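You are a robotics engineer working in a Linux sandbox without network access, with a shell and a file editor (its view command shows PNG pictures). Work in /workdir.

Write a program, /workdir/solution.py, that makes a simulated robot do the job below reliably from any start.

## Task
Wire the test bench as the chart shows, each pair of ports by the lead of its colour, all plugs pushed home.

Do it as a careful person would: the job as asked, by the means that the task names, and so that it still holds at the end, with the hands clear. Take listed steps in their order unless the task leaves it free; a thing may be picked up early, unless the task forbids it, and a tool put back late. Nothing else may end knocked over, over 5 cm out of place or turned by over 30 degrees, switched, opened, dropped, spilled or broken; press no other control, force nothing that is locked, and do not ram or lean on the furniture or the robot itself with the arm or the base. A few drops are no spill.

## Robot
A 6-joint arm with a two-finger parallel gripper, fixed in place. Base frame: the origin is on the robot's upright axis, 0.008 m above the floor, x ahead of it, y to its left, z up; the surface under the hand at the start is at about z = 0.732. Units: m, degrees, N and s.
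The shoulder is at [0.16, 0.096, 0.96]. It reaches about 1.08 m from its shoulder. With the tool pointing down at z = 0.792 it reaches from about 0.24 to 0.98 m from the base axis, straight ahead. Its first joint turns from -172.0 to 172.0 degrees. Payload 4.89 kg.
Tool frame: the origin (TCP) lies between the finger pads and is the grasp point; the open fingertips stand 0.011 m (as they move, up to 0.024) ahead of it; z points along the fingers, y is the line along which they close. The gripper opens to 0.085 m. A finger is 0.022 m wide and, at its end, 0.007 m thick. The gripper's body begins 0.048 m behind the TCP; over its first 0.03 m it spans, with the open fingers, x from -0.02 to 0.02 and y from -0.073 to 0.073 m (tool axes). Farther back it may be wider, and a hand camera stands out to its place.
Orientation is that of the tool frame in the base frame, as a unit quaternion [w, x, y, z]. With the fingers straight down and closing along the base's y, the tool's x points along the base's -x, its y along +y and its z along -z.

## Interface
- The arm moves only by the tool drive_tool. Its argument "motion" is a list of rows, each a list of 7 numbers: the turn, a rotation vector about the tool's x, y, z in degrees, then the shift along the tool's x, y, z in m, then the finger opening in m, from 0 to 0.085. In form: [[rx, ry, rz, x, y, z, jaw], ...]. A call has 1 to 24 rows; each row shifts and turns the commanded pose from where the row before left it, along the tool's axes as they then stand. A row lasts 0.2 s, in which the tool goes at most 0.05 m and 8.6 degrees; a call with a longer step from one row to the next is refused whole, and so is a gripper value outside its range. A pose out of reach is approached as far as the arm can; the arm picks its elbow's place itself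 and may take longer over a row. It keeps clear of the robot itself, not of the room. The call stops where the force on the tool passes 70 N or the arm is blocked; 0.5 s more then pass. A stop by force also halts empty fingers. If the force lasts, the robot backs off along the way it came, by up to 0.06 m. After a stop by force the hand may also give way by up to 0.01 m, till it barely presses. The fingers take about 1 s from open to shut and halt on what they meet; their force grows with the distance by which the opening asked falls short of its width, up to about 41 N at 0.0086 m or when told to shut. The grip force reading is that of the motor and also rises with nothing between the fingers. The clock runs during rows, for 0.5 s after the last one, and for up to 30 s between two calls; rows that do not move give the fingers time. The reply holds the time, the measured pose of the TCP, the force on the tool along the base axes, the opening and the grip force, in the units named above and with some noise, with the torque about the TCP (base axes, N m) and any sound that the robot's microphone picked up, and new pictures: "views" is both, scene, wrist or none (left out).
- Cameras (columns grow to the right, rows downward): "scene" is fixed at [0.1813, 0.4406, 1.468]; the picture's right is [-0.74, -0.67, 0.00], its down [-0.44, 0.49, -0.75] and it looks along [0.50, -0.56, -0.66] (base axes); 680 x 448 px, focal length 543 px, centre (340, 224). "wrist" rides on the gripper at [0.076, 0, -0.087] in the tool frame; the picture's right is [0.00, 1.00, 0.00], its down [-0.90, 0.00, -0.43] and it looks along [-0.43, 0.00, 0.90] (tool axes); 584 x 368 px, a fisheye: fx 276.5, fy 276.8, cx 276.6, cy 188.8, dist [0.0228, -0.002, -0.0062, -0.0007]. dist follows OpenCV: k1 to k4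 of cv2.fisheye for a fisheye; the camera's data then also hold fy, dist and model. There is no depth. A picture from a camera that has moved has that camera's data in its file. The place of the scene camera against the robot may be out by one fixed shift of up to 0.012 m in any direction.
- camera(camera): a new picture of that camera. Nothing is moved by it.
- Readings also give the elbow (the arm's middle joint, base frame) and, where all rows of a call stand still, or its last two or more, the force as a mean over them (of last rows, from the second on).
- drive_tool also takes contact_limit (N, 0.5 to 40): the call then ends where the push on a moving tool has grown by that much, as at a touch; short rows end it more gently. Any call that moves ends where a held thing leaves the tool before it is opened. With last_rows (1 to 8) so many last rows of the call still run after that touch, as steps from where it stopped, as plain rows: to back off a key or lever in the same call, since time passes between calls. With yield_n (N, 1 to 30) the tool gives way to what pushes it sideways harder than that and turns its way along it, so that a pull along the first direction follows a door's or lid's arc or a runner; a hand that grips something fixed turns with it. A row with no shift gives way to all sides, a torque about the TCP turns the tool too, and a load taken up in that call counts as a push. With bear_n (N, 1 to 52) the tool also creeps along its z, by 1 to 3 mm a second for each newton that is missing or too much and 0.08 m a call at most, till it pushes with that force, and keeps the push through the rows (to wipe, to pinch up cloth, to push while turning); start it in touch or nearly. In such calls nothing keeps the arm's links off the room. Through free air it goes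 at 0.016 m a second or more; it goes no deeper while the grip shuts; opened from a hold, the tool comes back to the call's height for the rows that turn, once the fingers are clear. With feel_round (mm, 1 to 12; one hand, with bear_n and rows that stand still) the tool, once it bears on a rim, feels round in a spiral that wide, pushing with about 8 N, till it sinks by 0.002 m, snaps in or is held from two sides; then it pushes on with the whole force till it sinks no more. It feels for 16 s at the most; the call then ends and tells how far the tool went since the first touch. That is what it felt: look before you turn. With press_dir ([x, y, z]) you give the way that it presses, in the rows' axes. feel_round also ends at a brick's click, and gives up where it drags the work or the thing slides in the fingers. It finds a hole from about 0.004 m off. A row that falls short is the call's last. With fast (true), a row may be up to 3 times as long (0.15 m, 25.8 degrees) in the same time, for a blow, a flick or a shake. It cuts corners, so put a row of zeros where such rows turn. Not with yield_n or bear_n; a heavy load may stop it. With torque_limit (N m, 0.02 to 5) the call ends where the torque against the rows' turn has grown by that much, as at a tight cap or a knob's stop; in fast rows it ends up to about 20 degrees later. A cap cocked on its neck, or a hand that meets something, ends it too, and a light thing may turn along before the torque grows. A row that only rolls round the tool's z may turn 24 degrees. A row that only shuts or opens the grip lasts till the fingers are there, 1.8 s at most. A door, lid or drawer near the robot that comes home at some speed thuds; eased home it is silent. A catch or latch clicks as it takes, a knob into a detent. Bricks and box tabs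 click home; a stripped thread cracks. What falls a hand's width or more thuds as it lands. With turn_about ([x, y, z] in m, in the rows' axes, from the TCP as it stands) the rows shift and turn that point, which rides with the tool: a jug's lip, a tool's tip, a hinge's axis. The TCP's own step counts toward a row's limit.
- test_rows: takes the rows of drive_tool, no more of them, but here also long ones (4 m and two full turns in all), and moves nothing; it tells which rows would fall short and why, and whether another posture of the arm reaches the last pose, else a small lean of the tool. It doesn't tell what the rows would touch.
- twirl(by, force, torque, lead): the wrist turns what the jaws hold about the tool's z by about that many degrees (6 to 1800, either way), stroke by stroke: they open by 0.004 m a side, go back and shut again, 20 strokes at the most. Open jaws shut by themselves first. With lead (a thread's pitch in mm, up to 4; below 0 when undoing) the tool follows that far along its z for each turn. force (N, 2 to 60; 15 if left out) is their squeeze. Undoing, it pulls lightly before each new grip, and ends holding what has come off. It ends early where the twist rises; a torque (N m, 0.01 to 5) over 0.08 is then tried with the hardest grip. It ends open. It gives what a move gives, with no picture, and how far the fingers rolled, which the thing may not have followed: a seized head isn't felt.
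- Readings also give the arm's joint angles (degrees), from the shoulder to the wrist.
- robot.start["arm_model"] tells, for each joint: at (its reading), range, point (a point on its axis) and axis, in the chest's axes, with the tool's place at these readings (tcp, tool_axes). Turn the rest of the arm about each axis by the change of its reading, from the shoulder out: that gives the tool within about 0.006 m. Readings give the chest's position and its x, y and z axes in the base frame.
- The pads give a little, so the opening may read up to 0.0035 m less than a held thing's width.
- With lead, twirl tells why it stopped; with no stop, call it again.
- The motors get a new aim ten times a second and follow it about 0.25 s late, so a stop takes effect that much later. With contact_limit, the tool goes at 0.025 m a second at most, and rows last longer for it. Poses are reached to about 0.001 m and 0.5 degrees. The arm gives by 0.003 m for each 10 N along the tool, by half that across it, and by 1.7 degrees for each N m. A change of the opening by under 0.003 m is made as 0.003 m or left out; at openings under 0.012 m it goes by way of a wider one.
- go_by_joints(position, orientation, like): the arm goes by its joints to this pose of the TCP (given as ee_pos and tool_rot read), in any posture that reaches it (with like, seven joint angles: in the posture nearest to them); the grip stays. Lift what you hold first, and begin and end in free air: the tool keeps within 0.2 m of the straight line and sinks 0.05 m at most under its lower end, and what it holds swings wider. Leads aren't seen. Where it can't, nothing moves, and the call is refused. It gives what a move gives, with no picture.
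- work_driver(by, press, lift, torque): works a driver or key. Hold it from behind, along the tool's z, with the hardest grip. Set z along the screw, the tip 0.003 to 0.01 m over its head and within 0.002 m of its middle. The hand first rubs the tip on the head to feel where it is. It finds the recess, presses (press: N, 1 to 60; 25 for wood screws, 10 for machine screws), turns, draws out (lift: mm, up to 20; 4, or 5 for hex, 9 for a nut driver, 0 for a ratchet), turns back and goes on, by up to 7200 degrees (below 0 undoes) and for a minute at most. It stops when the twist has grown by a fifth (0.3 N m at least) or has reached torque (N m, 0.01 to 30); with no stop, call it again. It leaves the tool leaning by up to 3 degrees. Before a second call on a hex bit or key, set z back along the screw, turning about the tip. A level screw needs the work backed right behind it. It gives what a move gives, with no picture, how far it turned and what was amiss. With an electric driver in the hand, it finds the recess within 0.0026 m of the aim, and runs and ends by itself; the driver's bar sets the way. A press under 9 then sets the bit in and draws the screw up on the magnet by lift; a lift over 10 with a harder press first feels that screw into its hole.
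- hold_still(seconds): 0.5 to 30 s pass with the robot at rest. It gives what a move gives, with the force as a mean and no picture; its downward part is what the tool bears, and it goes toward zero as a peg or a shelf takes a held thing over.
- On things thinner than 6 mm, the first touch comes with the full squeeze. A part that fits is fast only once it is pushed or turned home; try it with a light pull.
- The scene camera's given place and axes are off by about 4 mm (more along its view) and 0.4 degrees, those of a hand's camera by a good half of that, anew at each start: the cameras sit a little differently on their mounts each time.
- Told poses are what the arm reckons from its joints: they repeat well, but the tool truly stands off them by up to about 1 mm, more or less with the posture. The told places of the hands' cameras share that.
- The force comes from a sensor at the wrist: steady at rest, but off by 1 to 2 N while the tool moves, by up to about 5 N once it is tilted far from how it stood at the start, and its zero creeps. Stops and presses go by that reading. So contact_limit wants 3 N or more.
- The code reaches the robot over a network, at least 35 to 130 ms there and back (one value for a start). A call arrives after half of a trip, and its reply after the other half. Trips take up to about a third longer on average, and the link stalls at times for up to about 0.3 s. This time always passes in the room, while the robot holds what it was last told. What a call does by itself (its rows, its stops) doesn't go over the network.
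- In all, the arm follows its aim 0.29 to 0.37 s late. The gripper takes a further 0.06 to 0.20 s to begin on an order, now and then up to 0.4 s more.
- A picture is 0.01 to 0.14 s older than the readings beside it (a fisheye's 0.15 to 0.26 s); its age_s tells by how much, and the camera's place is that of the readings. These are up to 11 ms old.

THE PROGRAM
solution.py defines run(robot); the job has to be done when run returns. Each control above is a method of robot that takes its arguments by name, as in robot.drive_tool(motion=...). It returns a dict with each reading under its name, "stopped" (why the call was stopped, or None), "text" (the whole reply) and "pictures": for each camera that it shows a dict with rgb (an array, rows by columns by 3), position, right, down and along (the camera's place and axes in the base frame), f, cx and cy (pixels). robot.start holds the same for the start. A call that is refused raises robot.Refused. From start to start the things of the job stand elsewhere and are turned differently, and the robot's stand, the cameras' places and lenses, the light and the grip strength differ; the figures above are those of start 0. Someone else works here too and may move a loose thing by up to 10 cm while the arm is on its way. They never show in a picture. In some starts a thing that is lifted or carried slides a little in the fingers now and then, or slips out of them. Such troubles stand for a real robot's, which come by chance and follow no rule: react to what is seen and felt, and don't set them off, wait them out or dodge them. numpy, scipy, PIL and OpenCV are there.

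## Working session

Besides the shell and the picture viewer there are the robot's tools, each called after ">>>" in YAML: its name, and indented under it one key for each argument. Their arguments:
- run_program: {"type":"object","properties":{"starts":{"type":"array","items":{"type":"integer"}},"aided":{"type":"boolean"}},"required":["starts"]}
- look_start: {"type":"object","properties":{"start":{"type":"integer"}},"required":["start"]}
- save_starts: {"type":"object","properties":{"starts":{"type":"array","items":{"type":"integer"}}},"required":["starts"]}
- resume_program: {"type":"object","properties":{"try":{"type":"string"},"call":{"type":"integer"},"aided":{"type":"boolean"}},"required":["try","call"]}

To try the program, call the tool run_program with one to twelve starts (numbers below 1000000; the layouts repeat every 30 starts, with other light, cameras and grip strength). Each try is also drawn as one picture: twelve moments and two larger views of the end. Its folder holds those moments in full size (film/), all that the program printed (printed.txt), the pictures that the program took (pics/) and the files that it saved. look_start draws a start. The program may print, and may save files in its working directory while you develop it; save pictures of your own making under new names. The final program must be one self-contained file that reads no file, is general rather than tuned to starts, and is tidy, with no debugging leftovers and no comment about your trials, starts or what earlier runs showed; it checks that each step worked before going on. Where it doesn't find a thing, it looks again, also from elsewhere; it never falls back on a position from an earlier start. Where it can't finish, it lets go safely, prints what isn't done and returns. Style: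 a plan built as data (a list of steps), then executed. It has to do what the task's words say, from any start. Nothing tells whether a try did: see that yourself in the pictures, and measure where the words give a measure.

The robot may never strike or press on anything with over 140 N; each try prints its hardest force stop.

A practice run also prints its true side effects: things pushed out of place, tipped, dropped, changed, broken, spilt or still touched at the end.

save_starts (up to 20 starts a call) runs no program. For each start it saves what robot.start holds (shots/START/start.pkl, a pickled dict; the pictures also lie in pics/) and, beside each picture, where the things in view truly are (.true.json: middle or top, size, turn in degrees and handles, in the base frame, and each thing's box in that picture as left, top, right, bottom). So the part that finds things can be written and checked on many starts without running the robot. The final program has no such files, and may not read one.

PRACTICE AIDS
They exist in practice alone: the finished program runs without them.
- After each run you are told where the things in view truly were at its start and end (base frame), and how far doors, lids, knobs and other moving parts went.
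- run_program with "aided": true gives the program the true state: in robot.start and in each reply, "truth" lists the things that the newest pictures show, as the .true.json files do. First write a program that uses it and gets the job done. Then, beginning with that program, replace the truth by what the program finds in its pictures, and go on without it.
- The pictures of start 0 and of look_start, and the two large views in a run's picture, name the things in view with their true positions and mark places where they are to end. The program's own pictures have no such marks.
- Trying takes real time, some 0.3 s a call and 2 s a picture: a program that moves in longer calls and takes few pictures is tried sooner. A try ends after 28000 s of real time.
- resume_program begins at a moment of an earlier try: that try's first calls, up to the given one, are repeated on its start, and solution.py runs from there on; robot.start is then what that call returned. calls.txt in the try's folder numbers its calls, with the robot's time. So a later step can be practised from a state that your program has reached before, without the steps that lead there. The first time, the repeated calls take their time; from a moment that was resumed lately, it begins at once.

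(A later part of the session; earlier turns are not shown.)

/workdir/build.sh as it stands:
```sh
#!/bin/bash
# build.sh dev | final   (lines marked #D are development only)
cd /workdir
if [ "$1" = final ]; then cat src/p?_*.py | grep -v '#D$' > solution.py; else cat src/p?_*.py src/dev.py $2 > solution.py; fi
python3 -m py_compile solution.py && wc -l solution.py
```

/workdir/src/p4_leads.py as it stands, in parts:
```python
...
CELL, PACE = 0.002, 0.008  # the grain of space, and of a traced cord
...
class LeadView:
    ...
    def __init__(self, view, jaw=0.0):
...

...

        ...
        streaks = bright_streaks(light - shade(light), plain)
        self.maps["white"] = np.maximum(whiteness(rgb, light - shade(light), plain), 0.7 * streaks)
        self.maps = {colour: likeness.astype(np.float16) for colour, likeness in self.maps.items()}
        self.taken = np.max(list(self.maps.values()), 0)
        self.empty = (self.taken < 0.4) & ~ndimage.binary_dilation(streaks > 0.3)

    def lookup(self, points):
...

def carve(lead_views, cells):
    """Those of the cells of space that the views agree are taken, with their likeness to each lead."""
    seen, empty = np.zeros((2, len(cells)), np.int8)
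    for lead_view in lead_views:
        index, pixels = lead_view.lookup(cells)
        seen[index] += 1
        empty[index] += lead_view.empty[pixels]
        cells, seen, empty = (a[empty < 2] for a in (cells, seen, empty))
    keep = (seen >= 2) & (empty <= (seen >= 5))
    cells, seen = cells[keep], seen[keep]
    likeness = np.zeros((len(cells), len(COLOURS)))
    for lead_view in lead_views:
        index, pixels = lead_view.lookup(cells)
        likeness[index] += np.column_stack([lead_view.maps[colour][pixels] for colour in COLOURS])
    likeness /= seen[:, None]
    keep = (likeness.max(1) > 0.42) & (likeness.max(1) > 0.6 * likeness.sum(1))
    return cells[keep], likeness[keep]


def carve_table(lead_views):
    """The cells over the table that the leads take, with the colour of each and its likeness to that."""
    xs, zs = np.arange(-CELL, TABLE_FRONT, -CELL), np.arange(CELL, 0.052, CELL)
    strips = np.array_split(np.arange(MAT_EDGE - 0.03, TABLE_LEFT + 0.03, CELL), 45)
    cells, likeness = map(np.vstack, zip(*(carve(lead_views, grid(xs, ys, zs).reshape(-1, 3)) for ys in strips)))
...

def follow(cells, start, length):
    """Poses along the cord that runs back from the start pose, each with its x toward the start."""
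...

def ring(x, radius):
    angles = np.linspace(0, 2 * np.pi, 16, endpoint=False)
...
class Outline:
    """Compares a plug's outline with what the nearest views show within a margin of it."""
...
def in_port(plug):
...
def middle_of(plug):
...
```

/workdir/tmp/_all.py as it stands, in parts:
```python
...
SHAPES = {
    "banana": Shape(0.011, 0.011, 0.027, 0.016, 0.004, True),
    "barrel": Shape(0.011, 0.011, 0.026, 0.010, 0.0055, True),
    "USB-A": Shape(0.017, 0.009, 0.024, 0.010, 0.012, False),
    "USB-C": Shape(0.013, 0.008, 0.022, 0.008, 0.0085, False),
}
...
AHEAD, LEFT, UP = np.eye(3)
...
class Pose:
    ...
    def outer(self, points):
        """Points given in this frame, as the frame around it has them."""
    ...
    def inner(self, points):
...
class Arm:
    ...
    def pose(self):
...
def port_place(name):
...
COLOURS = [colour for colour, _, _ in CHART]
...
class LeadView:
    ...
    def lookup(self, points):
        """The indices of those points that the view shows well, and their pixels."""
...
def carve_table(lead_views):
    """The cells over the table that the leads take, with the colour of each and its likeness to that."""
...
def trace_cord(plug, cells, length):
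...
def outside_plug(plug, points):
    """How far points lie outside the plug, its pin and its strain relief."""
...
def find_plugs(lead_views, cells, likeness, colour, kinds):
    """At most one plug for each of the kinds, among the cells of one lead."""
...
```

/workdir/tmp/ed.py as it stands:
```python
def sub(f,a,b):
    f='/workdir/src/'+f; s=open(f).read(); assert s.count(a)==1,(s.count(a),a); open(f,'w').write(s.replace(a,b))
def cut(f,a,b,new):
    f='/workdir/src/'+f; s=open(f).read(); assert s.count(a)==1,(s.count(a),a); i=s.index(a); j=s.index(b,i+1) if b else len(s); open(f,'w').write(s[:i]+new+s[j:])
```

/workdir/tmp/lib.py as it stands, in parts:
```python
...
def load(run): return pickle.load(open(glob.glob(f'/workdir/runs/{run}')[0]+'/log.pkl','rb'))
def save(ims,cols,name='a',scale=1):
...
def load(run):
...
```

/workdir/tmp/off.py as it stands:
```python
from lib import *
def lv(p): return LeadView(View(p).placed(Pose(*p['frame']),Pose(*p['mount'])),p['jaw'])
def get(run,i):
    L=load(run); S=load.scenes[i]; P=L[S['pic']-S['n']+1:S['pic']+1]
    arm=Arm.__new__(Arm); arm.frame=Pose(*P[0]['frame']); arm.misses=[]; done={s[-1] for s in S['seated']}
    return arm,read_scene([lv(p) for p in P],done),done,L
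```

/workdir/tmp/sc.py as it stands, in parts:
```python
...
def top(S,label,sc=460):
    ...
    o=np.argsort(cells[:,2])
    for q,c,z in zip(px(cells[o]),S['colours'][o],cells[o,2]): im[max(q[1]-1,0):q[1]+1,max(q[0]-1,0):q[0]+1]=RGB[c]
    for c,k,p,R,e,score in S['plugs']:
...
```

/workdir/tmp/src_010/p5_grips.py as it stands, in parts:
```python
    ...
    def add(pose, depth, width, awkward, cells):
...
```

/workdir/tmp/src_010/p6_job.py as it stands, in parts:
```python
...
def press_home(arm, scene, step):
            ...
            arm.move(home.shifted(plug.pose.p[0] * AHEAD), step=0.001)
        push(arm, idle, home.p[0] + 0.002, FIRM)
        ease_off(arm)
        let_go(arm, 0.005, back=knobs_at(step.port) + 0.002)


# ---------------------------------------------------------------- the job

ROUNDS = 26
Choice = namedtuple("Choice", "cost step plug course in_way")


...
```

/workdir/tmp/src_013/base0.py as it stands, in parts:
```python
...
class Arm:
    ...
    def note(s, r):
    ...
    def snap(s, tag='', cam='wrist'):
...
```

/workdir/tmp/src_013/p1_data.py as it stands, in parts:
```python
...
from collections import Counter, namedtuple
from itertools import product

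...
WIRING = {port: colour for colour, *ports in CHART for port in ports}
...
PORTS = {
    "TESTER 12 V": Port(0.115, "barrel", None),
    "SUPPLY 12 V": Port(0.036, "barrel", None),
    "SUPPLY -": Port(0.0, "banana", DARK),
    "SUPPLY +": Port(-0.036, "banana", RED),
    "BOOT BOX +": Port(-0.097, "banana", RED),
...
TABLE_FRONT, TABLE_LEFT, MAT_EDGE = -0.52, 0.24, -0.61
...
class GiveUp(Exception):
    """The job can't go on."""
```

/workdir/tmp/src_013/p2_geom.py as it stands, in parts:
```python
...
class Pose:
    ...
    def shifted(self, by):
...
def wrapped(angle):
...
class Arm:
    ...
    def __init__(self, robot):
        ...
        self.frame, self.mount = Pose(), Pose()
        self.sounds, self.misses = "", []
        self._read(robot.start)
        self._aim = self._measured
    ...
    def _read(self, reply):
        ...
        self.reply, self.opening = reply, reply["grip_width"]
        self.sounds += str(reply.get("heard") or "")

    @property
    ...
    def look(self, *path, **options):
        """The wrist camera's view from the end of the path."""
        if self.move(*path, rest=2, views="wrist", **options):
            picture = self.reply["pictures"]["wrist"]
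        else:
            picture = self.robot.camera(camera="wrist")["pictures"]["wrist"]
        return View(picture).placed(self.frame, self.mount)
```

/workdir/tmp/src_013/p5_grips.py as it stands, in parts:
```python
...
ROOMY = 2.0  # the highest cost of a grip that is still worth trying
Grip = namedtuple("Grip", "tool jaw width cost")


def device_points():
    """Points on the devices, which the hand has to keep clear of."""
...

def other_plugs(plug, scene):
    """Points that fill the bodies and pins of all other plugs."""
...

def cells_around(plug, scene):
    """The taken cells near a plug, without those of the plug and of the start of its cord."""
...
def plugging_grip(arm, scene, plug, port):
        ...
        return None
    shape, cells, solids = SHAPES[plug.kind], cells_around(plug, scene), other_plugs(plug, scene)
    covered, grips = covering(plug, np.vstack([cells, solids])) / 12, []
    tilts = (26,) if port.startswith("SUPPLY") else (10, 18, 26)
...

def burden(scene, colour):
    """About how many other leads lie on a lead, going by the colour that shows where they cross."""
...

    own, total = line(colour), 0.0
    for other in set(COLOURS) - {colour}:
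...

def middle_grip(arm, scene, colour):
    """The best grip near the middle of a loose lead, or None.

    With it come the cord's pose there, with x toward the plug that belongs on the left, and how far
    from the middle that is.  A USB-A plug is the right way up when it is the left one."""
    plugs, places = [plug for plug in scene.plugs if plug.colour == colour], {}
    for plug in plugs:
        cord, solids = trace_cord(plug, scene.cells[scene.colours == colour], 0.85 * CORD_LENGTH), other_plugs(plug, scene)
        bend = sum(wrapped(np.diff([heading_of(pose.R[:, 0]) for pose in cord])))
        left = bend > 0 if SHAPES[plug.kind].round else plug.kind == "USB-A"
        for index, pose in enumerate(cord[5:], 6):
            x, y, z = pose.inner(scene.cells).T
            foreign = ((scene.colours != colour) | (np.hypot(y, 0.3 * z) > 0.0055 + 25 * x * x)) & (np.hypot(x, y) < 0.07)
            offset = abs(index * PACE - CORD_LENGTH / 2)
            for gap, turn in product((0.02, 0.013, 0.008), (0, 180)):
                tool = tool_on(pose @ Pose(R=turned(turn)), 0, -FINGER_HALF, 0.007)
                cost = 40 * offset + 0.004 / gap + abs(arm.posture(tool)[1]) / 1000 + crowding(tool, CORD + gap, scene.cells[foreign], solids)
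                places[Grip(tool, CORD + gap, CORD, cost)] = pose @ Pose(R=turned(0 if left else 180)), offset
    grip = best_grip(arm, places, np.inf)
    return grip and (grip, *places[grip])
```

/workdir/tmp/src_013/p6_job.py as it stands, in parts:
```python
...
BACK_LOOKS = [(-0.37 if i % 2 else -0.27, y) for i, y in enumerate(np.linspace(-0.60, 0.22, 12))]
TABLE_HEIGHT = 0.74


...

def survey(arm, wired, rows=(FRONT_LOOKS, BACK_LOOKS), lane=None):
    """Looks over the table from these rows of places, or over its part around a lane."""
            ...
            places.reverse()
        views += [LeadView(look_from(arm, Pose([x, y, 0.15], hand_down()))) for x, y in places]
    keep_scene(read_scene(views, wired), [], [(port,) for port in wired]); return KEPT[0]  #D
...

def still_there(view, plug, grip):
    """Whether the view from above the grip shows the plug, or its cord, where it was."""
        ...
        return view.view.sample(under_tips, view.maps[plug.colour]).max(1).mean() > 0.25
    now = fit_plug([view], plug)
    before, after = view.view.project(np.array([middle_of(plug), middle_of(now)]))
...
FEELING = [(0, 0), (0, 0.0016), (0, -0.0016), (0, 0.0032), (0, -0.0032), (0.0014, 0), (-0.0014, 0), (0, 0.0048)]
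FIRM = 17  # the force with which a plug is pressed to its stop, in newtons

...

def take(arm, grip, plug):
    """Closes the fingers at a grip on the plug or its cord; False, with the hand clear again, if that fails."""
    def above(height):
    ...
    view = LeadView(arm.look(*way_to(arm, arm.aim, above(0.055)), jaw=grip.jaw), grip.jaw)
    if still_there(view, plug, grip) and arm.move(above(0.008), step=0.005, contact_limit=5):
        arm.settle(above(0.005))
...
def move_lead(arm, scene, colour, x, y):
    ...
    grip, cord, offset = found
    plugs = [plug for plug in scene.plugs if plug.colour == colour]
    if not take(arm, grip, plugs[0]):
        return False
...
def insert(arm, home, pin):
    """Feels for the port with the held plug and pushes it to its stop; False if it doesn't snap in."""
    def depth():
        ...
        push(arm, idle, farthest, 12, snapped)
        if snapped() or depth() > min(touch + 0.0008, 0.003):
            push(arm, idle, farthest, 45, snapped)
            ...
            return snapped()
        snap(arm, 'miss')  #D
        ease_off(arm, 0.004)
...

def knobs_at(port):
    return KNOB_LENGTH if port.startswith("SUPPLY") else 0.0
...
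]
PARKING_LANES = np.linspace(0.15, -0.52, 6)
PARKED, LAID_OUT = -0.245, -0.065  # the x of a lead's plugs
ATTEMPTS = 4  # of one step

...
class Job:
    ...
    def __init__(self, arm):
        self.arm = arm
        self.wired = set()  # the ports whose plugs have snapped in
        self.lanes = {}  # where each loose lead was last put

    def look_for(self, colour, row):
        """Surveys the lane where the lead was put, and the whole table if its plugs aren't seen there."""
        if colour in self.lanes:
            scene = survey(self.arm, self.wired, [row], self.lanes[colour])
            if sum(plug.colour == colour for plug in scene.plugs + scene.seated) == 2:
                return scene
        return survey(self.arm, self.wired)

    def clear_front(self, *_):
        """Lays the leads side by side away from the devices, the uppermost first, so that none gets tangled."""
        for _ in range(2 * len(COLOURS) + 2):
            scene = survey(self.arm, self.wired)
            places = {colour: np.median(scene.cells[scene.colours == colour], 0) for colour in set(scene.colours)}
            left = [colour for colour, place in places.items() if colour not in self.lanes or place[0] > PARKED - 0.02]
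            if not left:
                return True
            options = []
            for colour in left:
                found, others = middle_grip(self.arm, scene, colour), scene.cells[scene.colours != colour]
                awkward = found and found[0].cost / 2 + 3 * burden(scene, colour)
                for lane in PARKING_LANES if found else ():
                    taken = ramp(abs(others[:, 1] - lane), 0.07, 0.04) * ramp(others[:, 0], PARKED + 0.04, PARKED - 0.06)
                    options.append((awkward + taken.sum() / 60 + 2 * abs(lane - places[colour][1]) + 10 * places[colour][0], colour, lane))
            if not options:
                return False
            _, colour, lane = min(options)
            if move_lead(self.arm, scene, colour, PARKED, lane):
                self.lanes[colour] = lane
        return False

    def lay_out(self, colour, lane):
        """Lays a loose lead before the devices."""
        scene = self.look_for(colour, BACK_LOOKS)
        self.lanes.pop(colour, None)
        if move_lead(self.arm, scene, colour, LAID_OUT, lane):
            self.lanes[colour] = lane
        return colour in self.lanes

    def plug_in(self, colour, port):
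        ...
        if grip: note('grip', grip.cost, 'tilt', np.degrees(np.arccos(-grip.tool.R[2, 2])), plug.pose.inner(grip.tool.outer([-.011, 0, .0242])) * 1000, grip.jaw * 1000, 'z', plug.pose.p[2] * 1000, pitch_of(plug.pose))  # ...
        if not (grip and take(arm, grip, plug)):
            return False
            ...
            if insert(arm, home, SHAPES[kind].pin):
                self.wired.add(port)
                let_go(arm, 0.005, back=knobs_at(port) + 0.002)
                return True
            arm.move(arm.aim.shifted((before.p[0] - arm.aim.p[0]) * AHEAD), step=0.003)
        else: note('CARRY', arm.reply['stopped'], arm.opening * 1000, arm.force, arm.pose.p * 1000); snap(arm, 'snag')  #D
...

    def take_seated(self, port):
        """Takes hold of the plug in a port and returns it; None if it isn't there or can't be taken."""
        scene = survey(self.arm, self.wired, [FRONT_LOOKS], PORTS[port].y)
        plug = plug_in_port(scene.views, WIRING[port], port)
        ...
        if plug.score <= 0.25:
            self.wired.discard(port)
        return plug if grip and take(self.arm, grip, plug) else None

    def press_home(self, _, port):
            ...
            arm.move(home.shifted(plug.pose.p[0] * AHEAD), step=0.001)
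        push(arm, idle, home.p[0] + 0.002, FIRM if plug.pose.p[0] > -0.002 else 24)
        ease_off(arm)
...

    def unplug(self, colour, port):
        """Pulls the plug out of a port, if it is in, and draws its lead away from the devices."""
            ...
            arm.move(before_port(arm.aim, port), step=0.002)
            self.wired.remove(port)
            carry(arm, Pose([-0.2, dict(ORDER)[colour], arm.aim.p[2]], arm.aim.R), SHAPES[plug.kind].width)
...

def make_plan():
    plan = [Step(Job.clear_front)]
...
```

View /workdir/tmp/a.png

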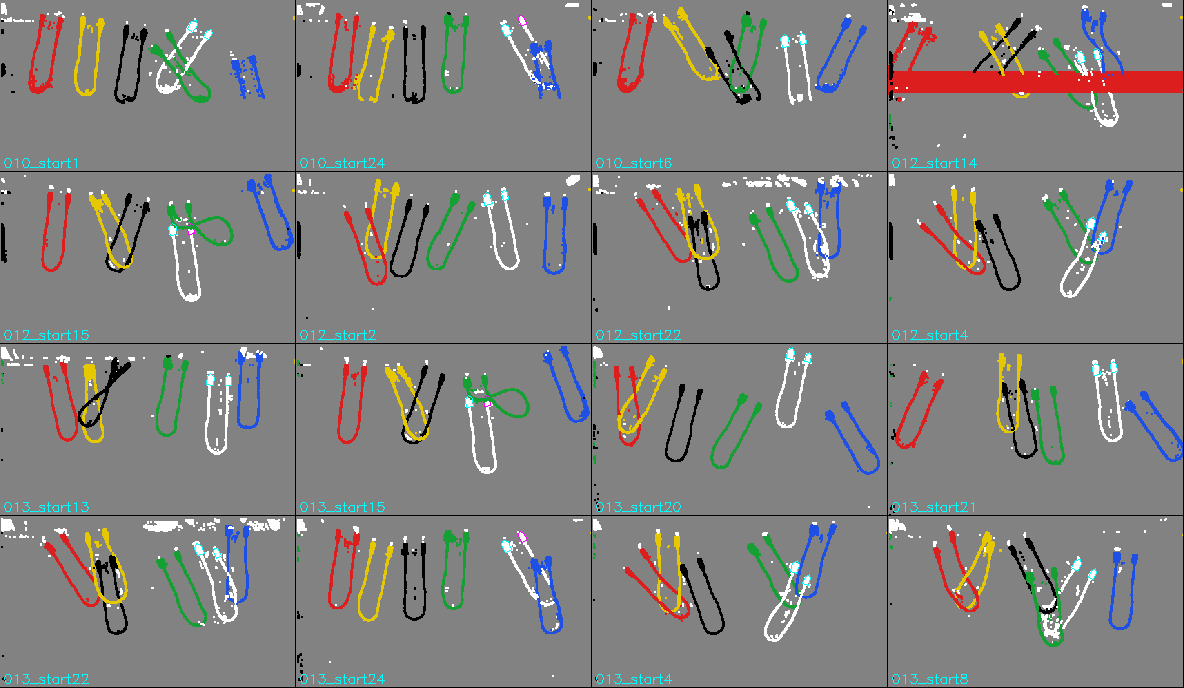

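```bash
cd /workdir/tmp; cat > w4.py <<'E'
from off import *
import lib
A=[]
ow,ob=lib.whiteness,lib.bright_streaks
def w(*a): r=ow(*a); A[-1].append(r.astype(np.float16)); return r
def b(*a): r=ob(*a); A.append([r.astype(np.float16)]); return r
lib.whiteness,lib.bright_streaks=w,b
for run,si in (('013_start20',0),('013_start20',5),('013_start15',0),('013_start15',7),('013_start21',7),('013_start22',0),('013_start22',8),('013_start8',0),('013_start13',7),('013_start24',6),('012_start14',0)):
    L=load(run); S=load.scenes[si]; A.clear()
    P=L[S['pic']-S['n']+1:S['pic']+1]; V=[lv(p) for p in P]
    cells,colours,lk=carve_table(V); own=colours=='white'; C=cells[own]
    plugs=find_plugs(V,C,lk[own],'white',['USB-A','USB-C'])
    line=np.array([q.p for p in plugs for q in trace_cord(p,C,.42)])
    false=(cKDTree(line[:,:2]).query(C[:,:2])[0]>.0055)&(np.min([outside_plug(p,C) for p in plugs],0)>.003)&(C[:,0]<-.05)
    out=[]
    for wt,th,dil,lim in ((.7,.3,1,.42),(.7,.3,0,.42),(.5,.6,1,.42),(.5,.3,0,.42),(.4,.3,0,.42),(.4,.8,1,.42),(.7,.57,0,.42),(.5,.1,0,.5)):
        seen,emp,sm=np.zeros((3,len(C)))
        for v,(st,wh) in zip(V,A):
            i,px=v.lookup(C); oth=np.max([v.maps[c][px] for c in COLOURS if c!='white']+[wh[px]],0)
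            m=st>th; m=ndimage.binary_dilation(m) if dil else m
            seen[i]+=1; emp[i]+=(oth<.4)&~m[px]; sm[i]+=np.maximum(wh[px],wt*st[px])
        k=(emp<=(seen>=5))&(sm/seen>lim)
        cov=np.mean([len(x)>=3 for x in cKDTree(C[k]).query_ball_point(line,.004)])
        out.append('%3d%% %3d'%(cov*100,(k&false).sum()))
    print(run[-7:],si,' | '.join(out),flush=True)
E
python3 w4.py
```

```text
start20 0 100%  16 |  91%   9 | 100%   2 |  91%   4 |  89%   1 |  98%   0 |  82%   3 |  90%   0
start20 5  99% 242 |  92% 190 |  99% 117 |  92% 104 |  88%  75 |  92%  67 |  85% 102 |  84%  57
start15 0 100% 315 | 100% 174 | 100% 123 | 100%  87 | 100%  75 | 100% 106 | 100% 103 | 100%  71
start15 7 100% 1317 | 100% 1080 | 100% 598 | 100% 527 | 100% 154 | 100% 217 | 100% 726 | 100% 155
start21 7 100% 747 | 100% 558 | 100% 360 | 100% 286 | 100% 185 | 100% 241 | 100% 354 | 100% 172
start22 0  97% 462 |  92% 267 |  97% 205 |  92% 150 |  92% 131 |  97% 177 |  91% 147 |  92% 131
start22 8 100% 683 |  98% 403 | 100% 242 |  98% 178 |  98% 108 | 100% 149 |  98% 198 |  98% 122
_start8 0  91% 549 |  88% 301 |  90% 202 |  88% 127 |  88% 105 |  90% 167 |  88% 168 |  88%  92
start13 7 100% 462 | 100% 307 | 100% 205 | 100% 181 | 100% 152 | 100% 155 | 100% 172 | 100% 137
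start24 6 100% 828 | 100% 530 | 100% 457 | 100% 353 | 100% 292 | 100% 358 | 100% 366 | 100% 321
start14 0  92% 770 |  89% 453 |  91% 235 |  89% 200 |  89% 151 |  90% 157 |  88% 198 |  89% 143
```

```bash
cd /workdir/tmp; cat > e1.py <<'E'
from ed import *
sub('p4_leads.py','0.7 * streaks','0.5 * streaks')
sub('p4_leads.py','''        self.empty = (self.taken < 0.4) & ~ndimage.binary_dilation(streaks > 0.3)
''','''        self.streaked = ndimage.binary_dilation(streaks > 0.65)
''')
cut('p4_leads.py','def carve(','def carve_table','''def carve(lead_views, cells):
    """Those of the cells of space that the views agree are taken, with their likeness to each lead."""
    seen, faint, empty = np.zeros((3, len(cells)), np.int8)
    for lead_view in lead_views:
        index, pixels = lead_view.lookup(cells)
        bare = lead_view.taken[pixels] < 0.4
        seen[index] += 1
        faint[index] += bare
        empty[index] += bare & ~lead_view.streaked[pixels]
        cells, seen, faint, empty = (a[empty < 2] for a in (cells, seen, faint, empty))
    keep = (seen >= 2) & (empty <= (seen >= 5))
    cells, seen, faint = cells[keep], seen[keep], faint[keep]
    likeness = np.zeros((len(cells), len(COLOURS)))
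    for lead_view in lead_views:
        index, pixels = lead_view.lookup(cells)
        likeness[index] += np.column_stack([lead_view.maps[colour][pixels] for colour in COLOURS])
    likeness /= seen[:, None]
    keep = (likeness.max(1) > 0.42) & (likeness.max(1) > 0.6 * likeness.sum(1))
    keep &= (faint <= (seen >= 5)) | (likeness.argmax(1) == COLOURS.index("white")) & (seen >= 3)
    return cells[keep], likeness[keep]


''')
E
python3 e1.py; sed -i 's/im\[max(q\[1\]-1,0):q\[1\]+1,max(q\[0\]-1,0):q\[0\]+1\]/im[max(q[1]-1,0):max(q[1]+1,0),max(q[0]-1,0):max(q[0]+1,0)]/' sc.py; cat > w5.py <<'E'
from off import *
import sc
# re-read logged scenes with the present code: w5.py run:i,j ...
ims=[]
for a in sys.argv[1:]:
  run,idx=a.split(':')
  for i in idx.split(','):
    arm,s,done,L=get(run,int(i)); fr=arm.frame; e=[]
    for p in s.plugs:
        if p.colour=='white':
            sh=SHAPES[p.kind]; c=p.pose.outer((sh.pin-sh.length)/2*AHEAD); S=load.scenes[int(i)]
            T=[fr.inner(t['centre']) for d in L[S['pic']-S['n']+1:S['pic']+1] for t in d['truth'] or [] if t['name']=='white plug']
            e.append((p.kind,round(p.score,2),len(trace_cord(p,s.cells[s.colours=='white'],.42))*8,(((c-min(T,key=lambda t:np.linalg.norm(t-c)))@p.pose.R)*1000).round(1).tolist() if T else None))
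    print(run[-7:],i,len(s.plugs),e,flush=True)
    ims.append(sc.top(dict(cells=s.cells,colours=np.array([COLOURS.index(c) for c in s.colours]),plugs=[(p.colour,p.kind,p.pose.p,p.pose.R,p.on_edge,p.score) for p in s.plugs]),run+' '+i))
save(ims,3)
E
python3 w5.py 013_start20:0,5 013_start15:0,7 013_start22:0,8 013_start8:0 013_start24:6,8
```

```text
start20 0 12 [('USB-A', 0.93, 408, [0.3, -0.2, 1.0]), ('USB-C', 0.91, 408, [0.3, 0.1, 1.2])]
start20 5 12 [('USB-A', 0.93, 408, [0.3, -0.1, 1.0]), ('USB-C', 0.91, 408, [0.4, 0.0, 0.9])]
start15 0 12 [('USB-A', 0.91, 408, [0.6, 0.0, 1.5]), ('USB-C', 0.69, 408, [-4.7, 0.1, 1.0])]
start15 7 9 [('USB-A', 0.91, 408, [0.8, -0.5, 1.5]), ('USB-C', 0.89, 408, [-0.0, 0.2, 1.4])]
start22 0 12 [('USB-A', 0.88, 408, [0.2, -0.2, 2.0]), ('USB-C', 0.86, 408, [0.5, -0.5, 0.3])]
start22 8 12 [('USB-A', 0.92, 408, [0.2, -0.5, 1.6]), ('USB-C', 0.87, 408, [0.1, -0.6, 1.5])]
_start8 0 12 [('USB-A', 0.92, 80, [-0.7, 0.2, 1.4]), ('USB-C', 0.91, 408, [0.6, 0.1, 1.2])]
start24 6 12 [('USB-A', 0.92, 408, [0.1, -0.7, 0.5]), ('USB-C', 0.9, 408, [0.4, -0.7, 1.0])]
start24 8 7 [('USB-A', 0.9, 184, [-0.2, -0.6, 0.8]), ('USB-C', 0.89, 176, [-0.1, -0.0, 1.0])]
```

View /workdir/tmp/a.png

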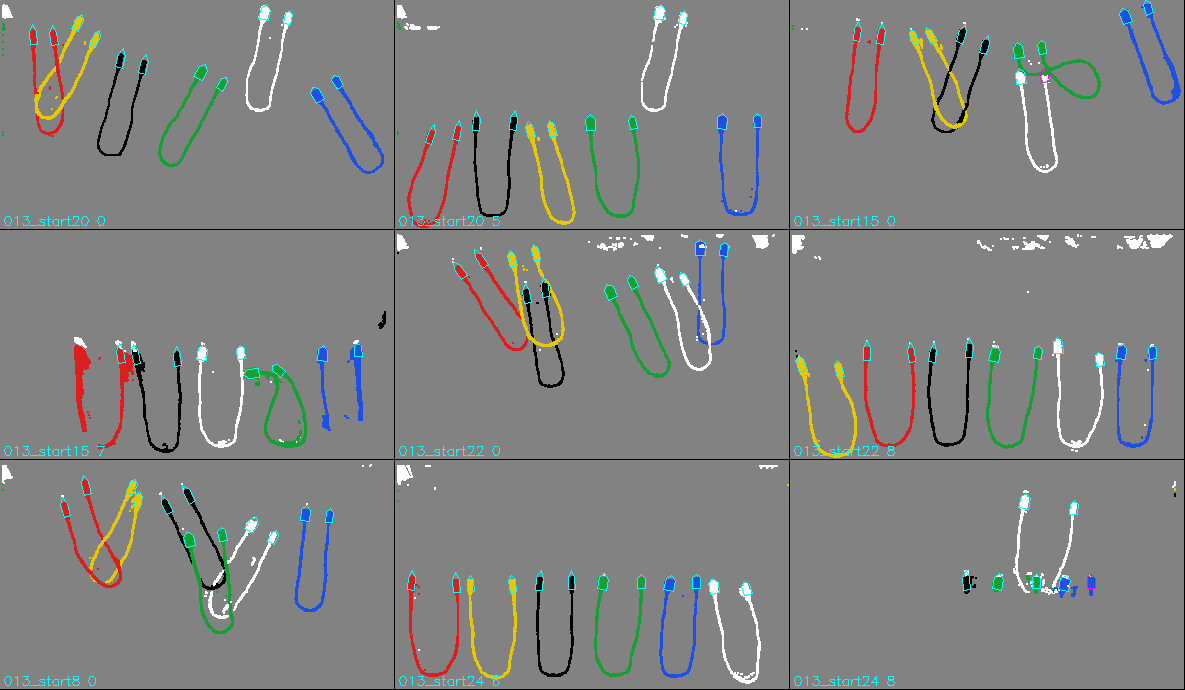

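```bash
cd /workdir/tmp; cat > e1.py <<'E'
from ed import *
sub('p4_leads.py','''def ring(x, radius):''','''def longest_cord(cells):
    """The longest stretch of cord through the cells of one lead, wherever it begins."""
    best = []
    for seed in cells[::len(cells) // 20 + 1]:
        around = cells[np.linalg.norm(cells - seed, axis=1) < PACE]
        along = np.linalg.svd(around[:, :2] - around[:, :2].mean(0))[2][0]
        outward = follow(cells, Pose(around.mean(0), turned(heading_of(along))), 0.5)
        if outward:
            best = max(best, follow(cells, outward[-1] @ Pose(R=turned(180)), 0.5), key=len)
    return best


def ring(x, radius):''')
sub('p5_grips.py','''Grip = namedtuple("Grip", "tool jaw width cost")
''','''Grip = namedtuple("Grip", "tool jaw width cost")
# Poses along a cord from one of its ends, how far each is from the lead's middle, and whether that end belongs left.
Course = namedtuple("Course", "poses offsets from_left")
''')
cut('p5_grips.py','def burden(','''    own, total = line''','''def courses(scene, colour):
    """How a loose lead runs from each of its plugs or, if none was made out, from one of its ends.

    A USB-A plug is the right way up when it is the left one."""
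    def course(poses, length, kind=None):
        bend = sum(wrapped(np.diff([heading_of(pose.R[:, 0]) for pose in poses])))
        from_left = kind == "USB-A" if kind and not SHAPES[kind].round else bend > 0
        return Course(poses, abs(PACE * np.arange(1, len(poses) + 1) - length / 2), from_left)

    cells = scene.cells[scene.colours == colour]
    traces = [(trace_cord(plug, cells, 0.85 * CORD_LENGTH), plug.kind) for plug in scene.plugs if plug.colour == colour]
    found = [course(poses, CORD_LENGTH, kind) for poses, kind in traces if len(poses) > 5]
    if not any(min(offsets) < 0.04 for _, offsets, _ in found):
        poses = longest_cord(cells)
        if PACE * len(poses) > 0.7 * CORD_LENGTH:
            return [course(poses, PACE * len(poses))]
    return found


def burden(scene, colour):
    """About how many other leads lie on a lead, going by the colour that shows where they cross."""
    def line(of):
        cords = [np.array([pose.p[:2] for pose in course.poses]) for course in courses(scene, of)]
        return np.vstack([np.zeros((0, 2))] + [np.linspace(cord[:-1], cord[1:], 8).reshape(-1, 2) for cord in cords])

''')
cut('p5_grips.py','def middle_grip(',None,'''def middle_grip(arm, scene, colour):
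    """The best grip near the middle of a loose lead, or None.

    With it come the cord's pose there, with x toward the plug that belongs on the left, and how far
    from the middle that is."""
    solids, places = plug_points(scene.plugs + scene.seated), {}
    for course in courses(scene, colour):
        for pose, offset in zip(course.poses[5:], course.offsets[5:]):
            x, y, z = pose.inner(scene.cells).T
            beside = (scene.colours != colour) | (np.hypot(y, 0.3 * z) > 0.0055 + 25 * x * x)
            cells = scene.cells[beside & (np.hypot(x, y) < 0.07)]
            for gap, turn in product((0.02, 0.013, 0.008), (0, 180)):
                tool, jaw = tool_on(pose @ Pose(R=turned(turn)), 0, -FINGER_HALF, 0.007), CORD + gap
                awkward = 40 * offset + 0.004 / gap + abs(arm.posture(tool)[1]) / 1000
                grip = Grip(tool, jaw, CORD, awkward + crowding(tool, jaw, cells, solids))
                places[grip] = pose @ Pose(R=turned(0 if course.from_left else 180)), offset
    grip = best_grip(arm, places, np.inf)
    return grip and (grip, *places[grip])
''')
cut('p5_grips.py','def other_plugs(','def cells_around','''def plug_points(plugs):
    """Points that fill the bodies and pins of the plugs."""
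    box = grid(span(0.04, CELL), span(0.008, CELL), span(0.008, CELL)).reshape(-1, 3)
    boxes = [(plug, plug.pose.outer(box)) for plug in plugs]
    return np.vstack([np.zeros((0, 3))] + [points[outside_plug(plug, points) < 0] for plug, points in boxes])


def other_plugs(plug, scene):
    return [other for other in scene.plugs + scene.seated
            if other.colour != plug.colour or np.linalg.norm(middle_of(other) - middle_of(plug)) > 0.008]


''')
sub('p5_grips.py','cells_around(plug, scene), other_plugs(plug, scene)\n','cells_around(plug, scene), plug_points(other_plugs(plug, scene))\n')

f='p6_job.py'
sub(f,'''TABLE_HEIGHT = 0.74
''','''# How those places are shifted, and their height; each look that has to be repeated is from the next of these.
VANTAGES = [(0.0, 0.0, 0.15), (-0.015, 0.02, 0.13), (0.015, -0.02, 0.165)]
TABLE_HEIGHT = 0.74
''')
sub(f,'def survey(arm, wired, rows=(FRONT_LOOKS, BACK_LOOKS), lane=None):','def survey(arm, wired, rows, lane, vantage):')
sub(f,'Pose([x, y, 0.15], hand_down())))','Pose([x, y, 0.0], hand_down()).shifted(vantage)))')
cut(f,'def still_there(','    now = fit_plug','''def still_there(view, grip, colour, plug):
    """Whether the view from above the grip shows the plug, or else the cord, where it was."""
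    if plug and in_port(plug):
        return True
    if not (plug and Outline([view], plug).windows):
        under_tips = grip.tool.outer(grid(span(0.008, 0.001), span(0.004, 0.001), FINGERTIP - 0.003))
        return view.view.sample(under_tips, view.maps[colour]).max(1).mean() > 0.25
''')
sub(f,'''def take(arm, grip, plug):
    """Closes the fingers at a grip on the plug or its cord;''','''def take(arm, grip, colour, plug=None):
    """Closes the fingers at a grip on a lead's plug or cord;''')
sub(f,'still_there(view, plug, grip) and','still_there(view, grip, colour, plug) and')
cut(f,'''    plugs = [plug for plug in scene.plugs if plug.colour == colour]
    if not take''','    askew =','''    if not take(arm, grip, colour):
        return False
    length, ends = FOLDED + offset, np.mean([course.poses[0].outer(0.03 * AHEAD) for course in courses(scene, colour)], 0)
    x = max(x, TABLE_FRONT + 0.055 + length)
''')
sub(f,'''FIRM = 17  # the force with which a plug is pressed to its stop, in newtons''','''# In newtons: the push that takes a plug to its stop, the most that a grip may hold, the most that a plug may need.
FIRM, GRIPPED, HARDEST = 17, 28, 50''')
sub(f,'''    """Feels for the port with the held plug and pushes it to its stop; False if it doesn't snap in."""''','''    """Feels for the port with the held plug and pushes as far as the grip can; False if the pin doesn't enter."""''')
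cut(f,'''        if snapped() or depth() > min(touch''','''        snap(arm, 'miss')''','''        entered = depth() > 0.003
        if snapped() or entered or depth() > touch + 0.0008:
            push(arm, idle, farthest, GRIPPED, snapped)
            if snapped():
                push(arm, idle, farthest, np.clip((idle - arm.force)[0] + 6, FIRM, 24))
            ease_off(arm)
            return snapped() or entered
''')
sub(f,'''def knobs_at(port):''','''def shove(arm, port):
    """Slides the fingers behind the plug in a port and pushes on its back; False if it doesn't get home."""
    corner = arm.pose.outer([-FINGER_HALF, 0.0, FINGERTIP])
    home = arm.pose.shifted(port_place(port) - [SHAPES[PORTS[port].kind].length, 0.0, 0.001] - corner)
    arm.move(jaw=max(arm.opening + 0.005, 0.013), rest=1)
    arm.settle(home.shifted(-0.007 * AHEAD))
    arm.move(jaw=0.0065, rest=1)
    idle, arm.sounds = arm.force, ""
    note('SHOVE', port, arm.opening * 1000, idle)  #D
    push(arm, idle, home.p[0] + 0.004, HARDEST, lambda: "snap" in arm.sounds)
    at_stop = arm.pose.p[0] > home.p[0] - 0.001 and (idle - arm.force)[0] > GRIPPED
    push(arm, idle, home.p[0] + 0.004, GRIPPED)
    note('shoved', at_stop, arm.sounds, (arm.pose.p - home.p) * 1000, arm.opening * 1000); snap(arm, 'shove')  #D
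    ease_off(arm)
    return at_stop or "snap" in arm.sounds


def knobs_at(port):''')
cut(f,'ATTEMPTS = 4','Step =','''PATIENCE = 10  # how many steps may fail for one lead

''')
cut(f,'''        self.lanes = {}  # where''','''    def lay_out''','''        self.lanes = {}  # where each loose lead was last put
        self.setbacks = 0  # how many steps in a row have failed

    def survey(self, rows=(FRONT_LOOKS, BACK_LOOKS), lane=None):
        return survey(self.arm, self.wired, rows, lane, VANTAGES[self.setbacks % len(VANTAGES)])

    def look_for(self, colour, row):
        """Surveys the lane where the lead was put, and the whole table if its plugs aren't seen there."""
        if colour in self.lanes and not self.setbacks:
            scene = self.survey([row], self.lanes[colour])
            if sum(plug.colour == colour for plug in scene.plugs + scene.seated) == 2:
                return scene
        return self.survey()

    def parking_options(self, scene, colour, place):
        """The cost of laying the lead that lies about that place in each lane."""
        found, others = middle_grip(self.arm, scene, colour), scene.cells[scene.colours != colour]
        if not found:
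            return
        awkward = found[0].cost / 2 + 3 * burden(scene, colour) + 10 * place[0] + 1.5 * (colour == FIRST)
        for lane in PARKING_LANES:
            taken = ramp(abs(others[:, 1] - lane), 0.07, 0.04) * ramp(others[:, 0], PARKED + 0.04, PARKED - 0.06)
            cramped = ramp(np.hypot(*self.arm.frame.outer([PARKED - FOLDED, lane, 0.0])[:2]), 0.37, 0.30)
            yield awkward + taken.sum() / 60 + 2 * abs(lane - place[1]) + 2 * cramped, colour, lane

    def clear_front(self, *_):
        """Lays the leads side by side away from the devices, the uppermost first, so that none gets tangled."""
        tries = Counter()
        while True:
            scene = self.survey()
            lines = {colour: [pose.p for course in courses(scene, colour) for pose in course.poses] for colour in COLOURS}
            places = {colour: np.mean(line, 0) for colour, line in lines.items() if line and tries[colour] < 3}
            left = {colour for colour, place in places.items() if colour not in self.lanes or place[0] > PARKED - 0.04}
            options = [option for colour in left for option in self.parking_options(scene, colour, places[colour])]
            if left == {FIRST} or not options:
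                return all(lines.values())
            _, colour, lane = min(options)
            tries[colour] += 1
            if move_lead(self.arm, scene, colour, PARKED, lane):
                self.lanes[colour] = lane

''')
sub(f,'PARKING_LANES = ','FIRST = ORDER[0][0]\nPARKING_LANES = ')
sub(f,'if not (grip and take(arm, grip, plug)):','if not (grip and take(arm, grip, colour, plug)):')
sub(f,'''                self.wired.add(port)
                let_go(arm, 0.005, back=knobs_at(port) + 0.002)
                return True
''','''                return self.leave_seated(port, "snap" in arm.sounds or shove(arm, port))
''')
sub(f,'scene = survey(self.arm, self.wired, [FRONT_LOOKS], PORTS[port].y)','scene = self.survey([FRONT_LOOKS], PORTS[port].y)')
sub(f,'take(self.arm, grip, plug) else None','take(self.arm, grip, plug.colour, plug) else None')
sub(f,'''    def take_seated(''','''    def leave_seated(self, port, home):
        """Lets go of the plug in a port; one that isn't home is then taken out again."""
        self.wired.add(port)
        let_go(self.arm, 0.005, back=knobs_at(port) + 0.002)
        if not home:
            self.unplug(WIRING[port], port)
        return home

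    def take_seated(''')
cut(f,'''        push(arm, idle, home.p[0] + 0.002, FIRM if''','''    def unplug''','''        push(arm, idle, home.p[0] + 0.002, FIRM)
        ease_off(arm)
        return self.leave_seated(port, not arm.pops or shove(arm, port))

    def all_in(self, *_):
        """Whether every plug has stayed in while the others were pressed."""
        quiet, self.known_pops = self.arm.pops == self.known_pops, self.arm.pops
        return quiet

''')
sub(f,'''        self.setbacks = 0  # how''','''        self.known_pops = 0  # how many plugs had been heard coming out when they were last pressed
        self.setbacks = 0  # how''')
cut(f,'def make_plan',None,'''def pressing_steps():
    return [Step(Job.press_home, WIRING[port], port) for port in PORTS if port in WIRING] + [Step(Job.all_in)]


def make_plan():
    plan = [Step(Job.clear_front)]
    for colour, lane in ORDER:
        plan += wiring_steps(colour, lane)
    return plan + pressing_steps()


def remedy(job, step, failures):
    """The steps to take after a step has failed that many times."""
    if step.action is Job.clear_front:
        return [step] if failures < len(VANTAGES) else []
    if step.action is Job.all_in:
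        return pressing_steps() if failures < 3 else []
    if step.action is Job.press_home and step.place not in job.wired:
        return [step._replace(action=Job.plug_in)]
    if step.action is Job.plug_in and failures % 2 == 0:
        lane = dict(ORDER)[step.colour] + (0.0, 0.015, -0.015)[failures // 2 % 3]
        return [Step(Job.unplug, step.colour, other_port(step.place))] + wiring_steps(step.colour, lane)
    return [step]


def execute(job, plan):
    steps, failures, troubles = list(plan), Counter(), Counter()
    while steps:
        step = steps.pop(0)
        if troubles[step.colour] >= PATIENCE or step.action is Job.plug_in and step.place in job.wired:
            continue
        if step.action(job, step.colour, step.place):
            job.setbacks = 0
            continue
        job.setbacks += 1
        failures[step] += 1
        troubles[step.colour] += 1
        note('FAIL', step.action.__name__, failures[step])  #D
        if sum(failures.values()) > 12: raise GiveUp("dev limit")  #D
        steps[:0] = remedy(job, step, failures[step])


def run(robot):
    arm = Arm(robot)
    job = Job(arm)
    try:
        find_bench(arm)
        execute(job, make_plan())
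        arm.move(arm.aim.shifted([-0.08, 0.0, 0.06]))
    except (GiveUp, robot.Refused) as reason:
        print("Stopped:", reason)
        if arm.opening > arm.jaw + 0.001:
            with suppress(GiveUp, robot.Refused):
                set_down(arm)
    for port, colour in WIRING.items():
        if port not in job.wired:
            print(f"Not done: the {colour} lead isn't in {port}.")
''')
sub('p1_data.py','from itertools','from contextlib import suppress\nfrom itertools')
f='p2_geom.py'
sub(f,'''        self.sounds, self.misses = "", []
''','''        self.sounds, self.pops = "", 0  # what was heard of late, and how often a plug was heard coming out
        self.misses = []  # where grips have failed
''')
sub(f,'''        self.sounds += str(reply.get("heard") or "")
''','''        self._listen(reply)

    def _listen(self, reply):
        heard = str(reply.get("heard") or "")
        self.sounds += heard
        self.pops += heard.count("pop")
''')
cut(f,'''        if self.move(*path, rest=2, views''',None,'''        if self.move(*path, rest=2, views="wrist", **options):
            reply = self.reply
        else:
            reply = self.robot.camera(camera="wrist")
            self._listen(reply)
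        return View(reply["pictures"]["wrist"]).placed(self.frame, self.mount)
''')
E
python3 e1.py; cat > t1.py <<'E'
from off import *
for run,i in (('013_start21',29),('013_start21',26),('013_start20',0),('013_start8',0),('013_start22',8),('013_start24',0)):
    arm,s,done,L=get(run,i); t=time.time()
    print(run,i,[(c,[(len(k.poses)*8,int(min(k.offsets)*1000),bool(k.from_left)) for k in courses(s,c)],len(longest_cord(s.cells[s.colours==c]))*8) for c in COLOURS])
    if i==0:
        j=Job(arm)
        for c in COLOURS:
            pl=np.mean([p.p for k in courses(s,c) for p in k.poses],0); print('  ',c,round(burden(s,c),1),[round(o[0],1) for o in j.parking_options(s,c,pl)])
    else:
        g=middle_grip(arm,s,'yellow'); print('  ',g[0].cost,g[1].p,g[2])
    print('  t',time.time()-t)
E
python3 t1.py | sed 's/np.float64//g'
```

```text
013_start21 29 [('yellow', [(472, 3, False)], 472), ('black', [(424, 3, True)], 424), ('red', [(432, 0, False)], 432), ('white', [(432, 0, False)], 432), ('blue', [(448, 0, False)], 448), ('green', [(440, 4, False)], 440)]
   0.3705477519585306 [-0.10742706  0.06794598  0.00280758] 0.0040000000000000036
  t 1.6211321353912354
013_start21 26 [('yellow', [(344, 1, True)], 416), ('black', [(192, 17, True), (152, 57, False)], 216), ('red', [(432, 0, False)], 432), ('white', [], 0), ('blue', [], 168), ('green', [], 0)]
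   0.8238202214544879 [-0.11176387  0.08670497  0.00422767] 0.001999999999999974
  t 0.7854361534118652
013_start20 0 [('yellow', [(344, 1, False), (344, 1, True)], 464), ('black', [(344, 1, True), (344, 1, False)], 456), ('red', [(344, 1, True), (344, 1, False)], 472), ('white', [(344, 1, True), (344, 1, False)], 464), ('blue', [(344, 1, False), (344, 1, True)], 456), ('green', [(344, 1, False), (344, 1, True)], 464)]
   yellow 0.0 [(0.6), (1.0), (4.5), (0.6), (-0.1), (5.2)]
   black 0.0 [(1.9), (-2.3), (3.1), (-0.7), (-1.4), (3.9)]
   red 1.0 [(3.3), (3.6), (7.1), (3.2), (2.5), (7.8)]
   white 0.0 [(5.1), (3.1), (6.1), (1.6), (0.3), (5.9)]
   blue 0.0 [(2.5), (0.5), (3.5), (-1.0), (-2.2), (-2.8)]
   green 0.0 [(1.9), (-0.1), (-1.9), (-2.0), (-1.9), (3.4)]
  t 3.091676712036133
013_start8 0 [('yellow', [(216, 1, True), (344, 1, False)], 488), ('black', [(240, 1, False), (112, 97, False)], 264), ('red', [(344, 1, False), (344, 1, True)], 464), ('white', [(80, 130, True), (344, 1, False)], 464), ('blue', [(344, 1, True), (344, 1, False)], 464), ('green', [(344, 1, False), (344, 1, True)], 464)]
   yellow 1.0 [(2.6), (6.6), (4.4), (25.7), (5.9), (5.1)]
   black 0.0 [(0.3), (4.9), (1.6), (20.4), (2.7), (1.9)]
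   red 0.0 [(-1.4), (0.1), (0.5), (21.8), (1.9), (1.2)]
   white 2.0 [(6.4), (11.0), (7.7), (22.0), (8.3), (7.7)]
   blue 0.0 [(-1.1), (3.5), (0.2), (21.0), (-2.0), (-2.2)]
   green 0.0 [(-2.0), (2.7), (-0.7), (7.0), (0.3), (-0.5)]
  t 2.72670578956604
013_start22 8 [('yellow', [(344, 1, False), (344, 1, True)], 464), ('black', [(344, 1, False), (344, 1, True)], 456), ('red', [(344, 1, True), (344, 1, False)], 464), ('white', [(344, 1, True), (344, 1, False)], 464), ('blue', [(344, 1, False), (344, 1, True)], 464), ('green', [(344, 1, False), (344, 1, True)], 456)]
   0.34085539404414117 [-0.48473244  0.13685209  0.00597541] 0.001999999999999974
  t 1.1098861694335938
013_start24 0 [('yellow', [(344, 1, True), (344, 1, False)], 464), ('black', [(344, 1, True), (344, 1, False)], 456), ('red', [(344, 1, True), (344, 1, False)], 464), ('white', [(208, 1, True)], 232), ('blue', [(344, 1, True), (344, 1, False)], 464), ('green', [(344, 1, True), (344, 1, False)], 472)]
   yellow 0.0 [(-0.8), (-0.9), (0.7), (-0.3), (-1.2), (7.5)]
   black 0.0 [(-0.6), (2.1), (-1.2), (-0.5), (-1.5), (7.2)]
   red 0.0 [(-1.6), (2.3), (1.2), (0.3), (-0.7), (8.0)]
   white 1.0 [(4.9), (7.5), (5.9), (4.4), (2.9), (10.6)]
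   blue 0.0 [(-0.2), (2.4), (0.8), (-0.7), (-2.2), (-1.7)]
   green 0.0 [(-0.0), (2.6), (1.0), (-1.7), (-1.4), (7.3)]
  t 2.662498950958252
```

```bash
cd /workdir/tmp; cat > e1.py <<'E'
from ed import *
f='p6_job.py'
sub(f,'''        self.wired = set()  # the ports whose plugs have snapped in
''','''        self.wired = {}  # the ports that have their plugs, each with the count of pops when it was pushed home
''')
sub(f,'''        self.known_pops = 0  # how many plugs had been heard coming out when they were last pressed
''','')
sub(f,'self.wired.add(port)','self.wired[port] = self.arm.pops')
sub(f,'self.wired.discard(port)','self.wired.pop(port, None)')
sub(f,'self.wired.remove(port)','del self.wired[port]')
sub(f,'not arm.pops or shove(arm, port)','self.wired.get(port) == arm.pops or shove(arm, port)')
cut(f,'''        """Whether every plug has stayed''','''    def unplug''','''        """Whether no plug was heard coming out since any of them was pushed home."""
        return all(pops == self.arm.pops for pops in self.wired.values())

''')
E
python3 e1.py; python3 - <<'E'
from lib import *
L=load('013_start21'); p=L[-1]
open('/workdir/src/exp4.py','w').write(f'''
def _run(robot):
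    arm = Arm(robot); job = Job(arm); arm.jaw = 0.0
    arm.frame = Pose({p['frame'][0].tolist()}, {p['frame'][1].tolist()}); arm.mount = Pose({p['mount'][0].tolist()}, {p['mount'][1].tolist()})
    job.wired = {{port: -1 for port in WIRING if WIRING[port] != 'yellow'}}
    arm.move(arm.aim.shifted(-0.003 * AHEAD), rest=2); note('F', arm.force); arm._aim = arm._measured
    note(job.leave_seated('SUPPLY -', shove(arm, 'SUPPLY -')))
    for port in ('BOOT BOX -', 'HUB 3', 'PHONE C'):
        note(job.press_home(None, port))
''')
E
cd ..; ./build.sh dev src/exp4.py; sed -n 816,822p runs/013_start21/calls.txt | cut -c1-120
```

```text
1527 solution.py
816 1959.2 s drive_tool
817 1960.1 s drive_tool
818 1960.9 s drive_tool
819 1961.8 s drive_tool
820 1962.6 s drive_tool
821 1963.5 s drive_tool
822 1964.3 s drive_tool
```

>>> resume_program:
  try: "013_start21"
  call: 820
  aided: true

```text
start 21: the program ran to its end; ended at 2190 s after 186 calls; force stops 0; side effects: none; picture: runs/014_start21/film.png
truly, at the start (base frame, m): red test lead middle [0.651, 0.148, 0.746]; red plug middle [0.773, 0.104, 0.749], turned -121.0 degrees; red plug middle [0.746, 0.06, 0.749], turned -121.0 degrees; yellow test lead middle [0.665, -0.129, 0.746]; yellow plug middle [0.792, -0.125, 0.749], turned -100.0 degrees; yellow plug middle [0.783, -0.176, 0.749], turned -100.0 degrees; black test lead middle [0.584, -0.158, 0.747]; black plug middle [0.709, -0.123, 0.749], turned -86.0 degrees; black plug middle [0.713, -0.175, 0.749], turned -86.0 degrees; green test lead middle [0.557, -0.237, 0.746]; green plug middle [0.68, -0.209, 0.748], turned -89.0 degrees; green plug middle [0.681, -0.261, 0.747], turned -89.0 degrees; white test lead middle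 [0.603, -0.415, 0.746]; white plug middle [0.727, -0.391, 0.748], turned -91.0 degrees; white plug middle [0.725, -0.443, 0.747], turned -91.0 degrees; blue test lead middle [0.514, -0.557, 0.746]
truly, at the end (base frame, m): red plug middle [0.821, -0.126, 0.777], turned -97.0 degrees; black test lead middle [0.702, -0.082, 0.766]; black plug middle [0.834, -0.03, 0.777], turned -97.0 degrees; black plug middle [0.817, -0.162, 0.777], turned -97.0 degrees; green test lead middle [0.67, -0.419, 0.762]; green plug middle [0.794, -0.321, 0.777], turned -97.0 degrees; green plug middle [0.764, -0.547, 0.778], turned -100.0 degrees; white test lead middle [0.672, -0.328, 0.758]; white plug middle [0.798, -0.289, 0.778], turned -97.0 degrees; white plug middle [0.783, -0.401, 0.777], turned -97.0 degrees; blue test lead middle [0.685, -0.337, 0.765]; blue plug middle [0.806, -0.225, 0.777], turned -97.0 degrees; blue plug middle [0.774, -0.474, 0.777], turned -98.0 degrees; battery cell middle [0.694, -0.686, 0.758], turned -97.0 degrees; speaker box middle [0.608, -0.65, 0.758], turned -97.0 degrees; speaker box middle [0.602, -0.694, 0.758], turned -97.0 degrees
```

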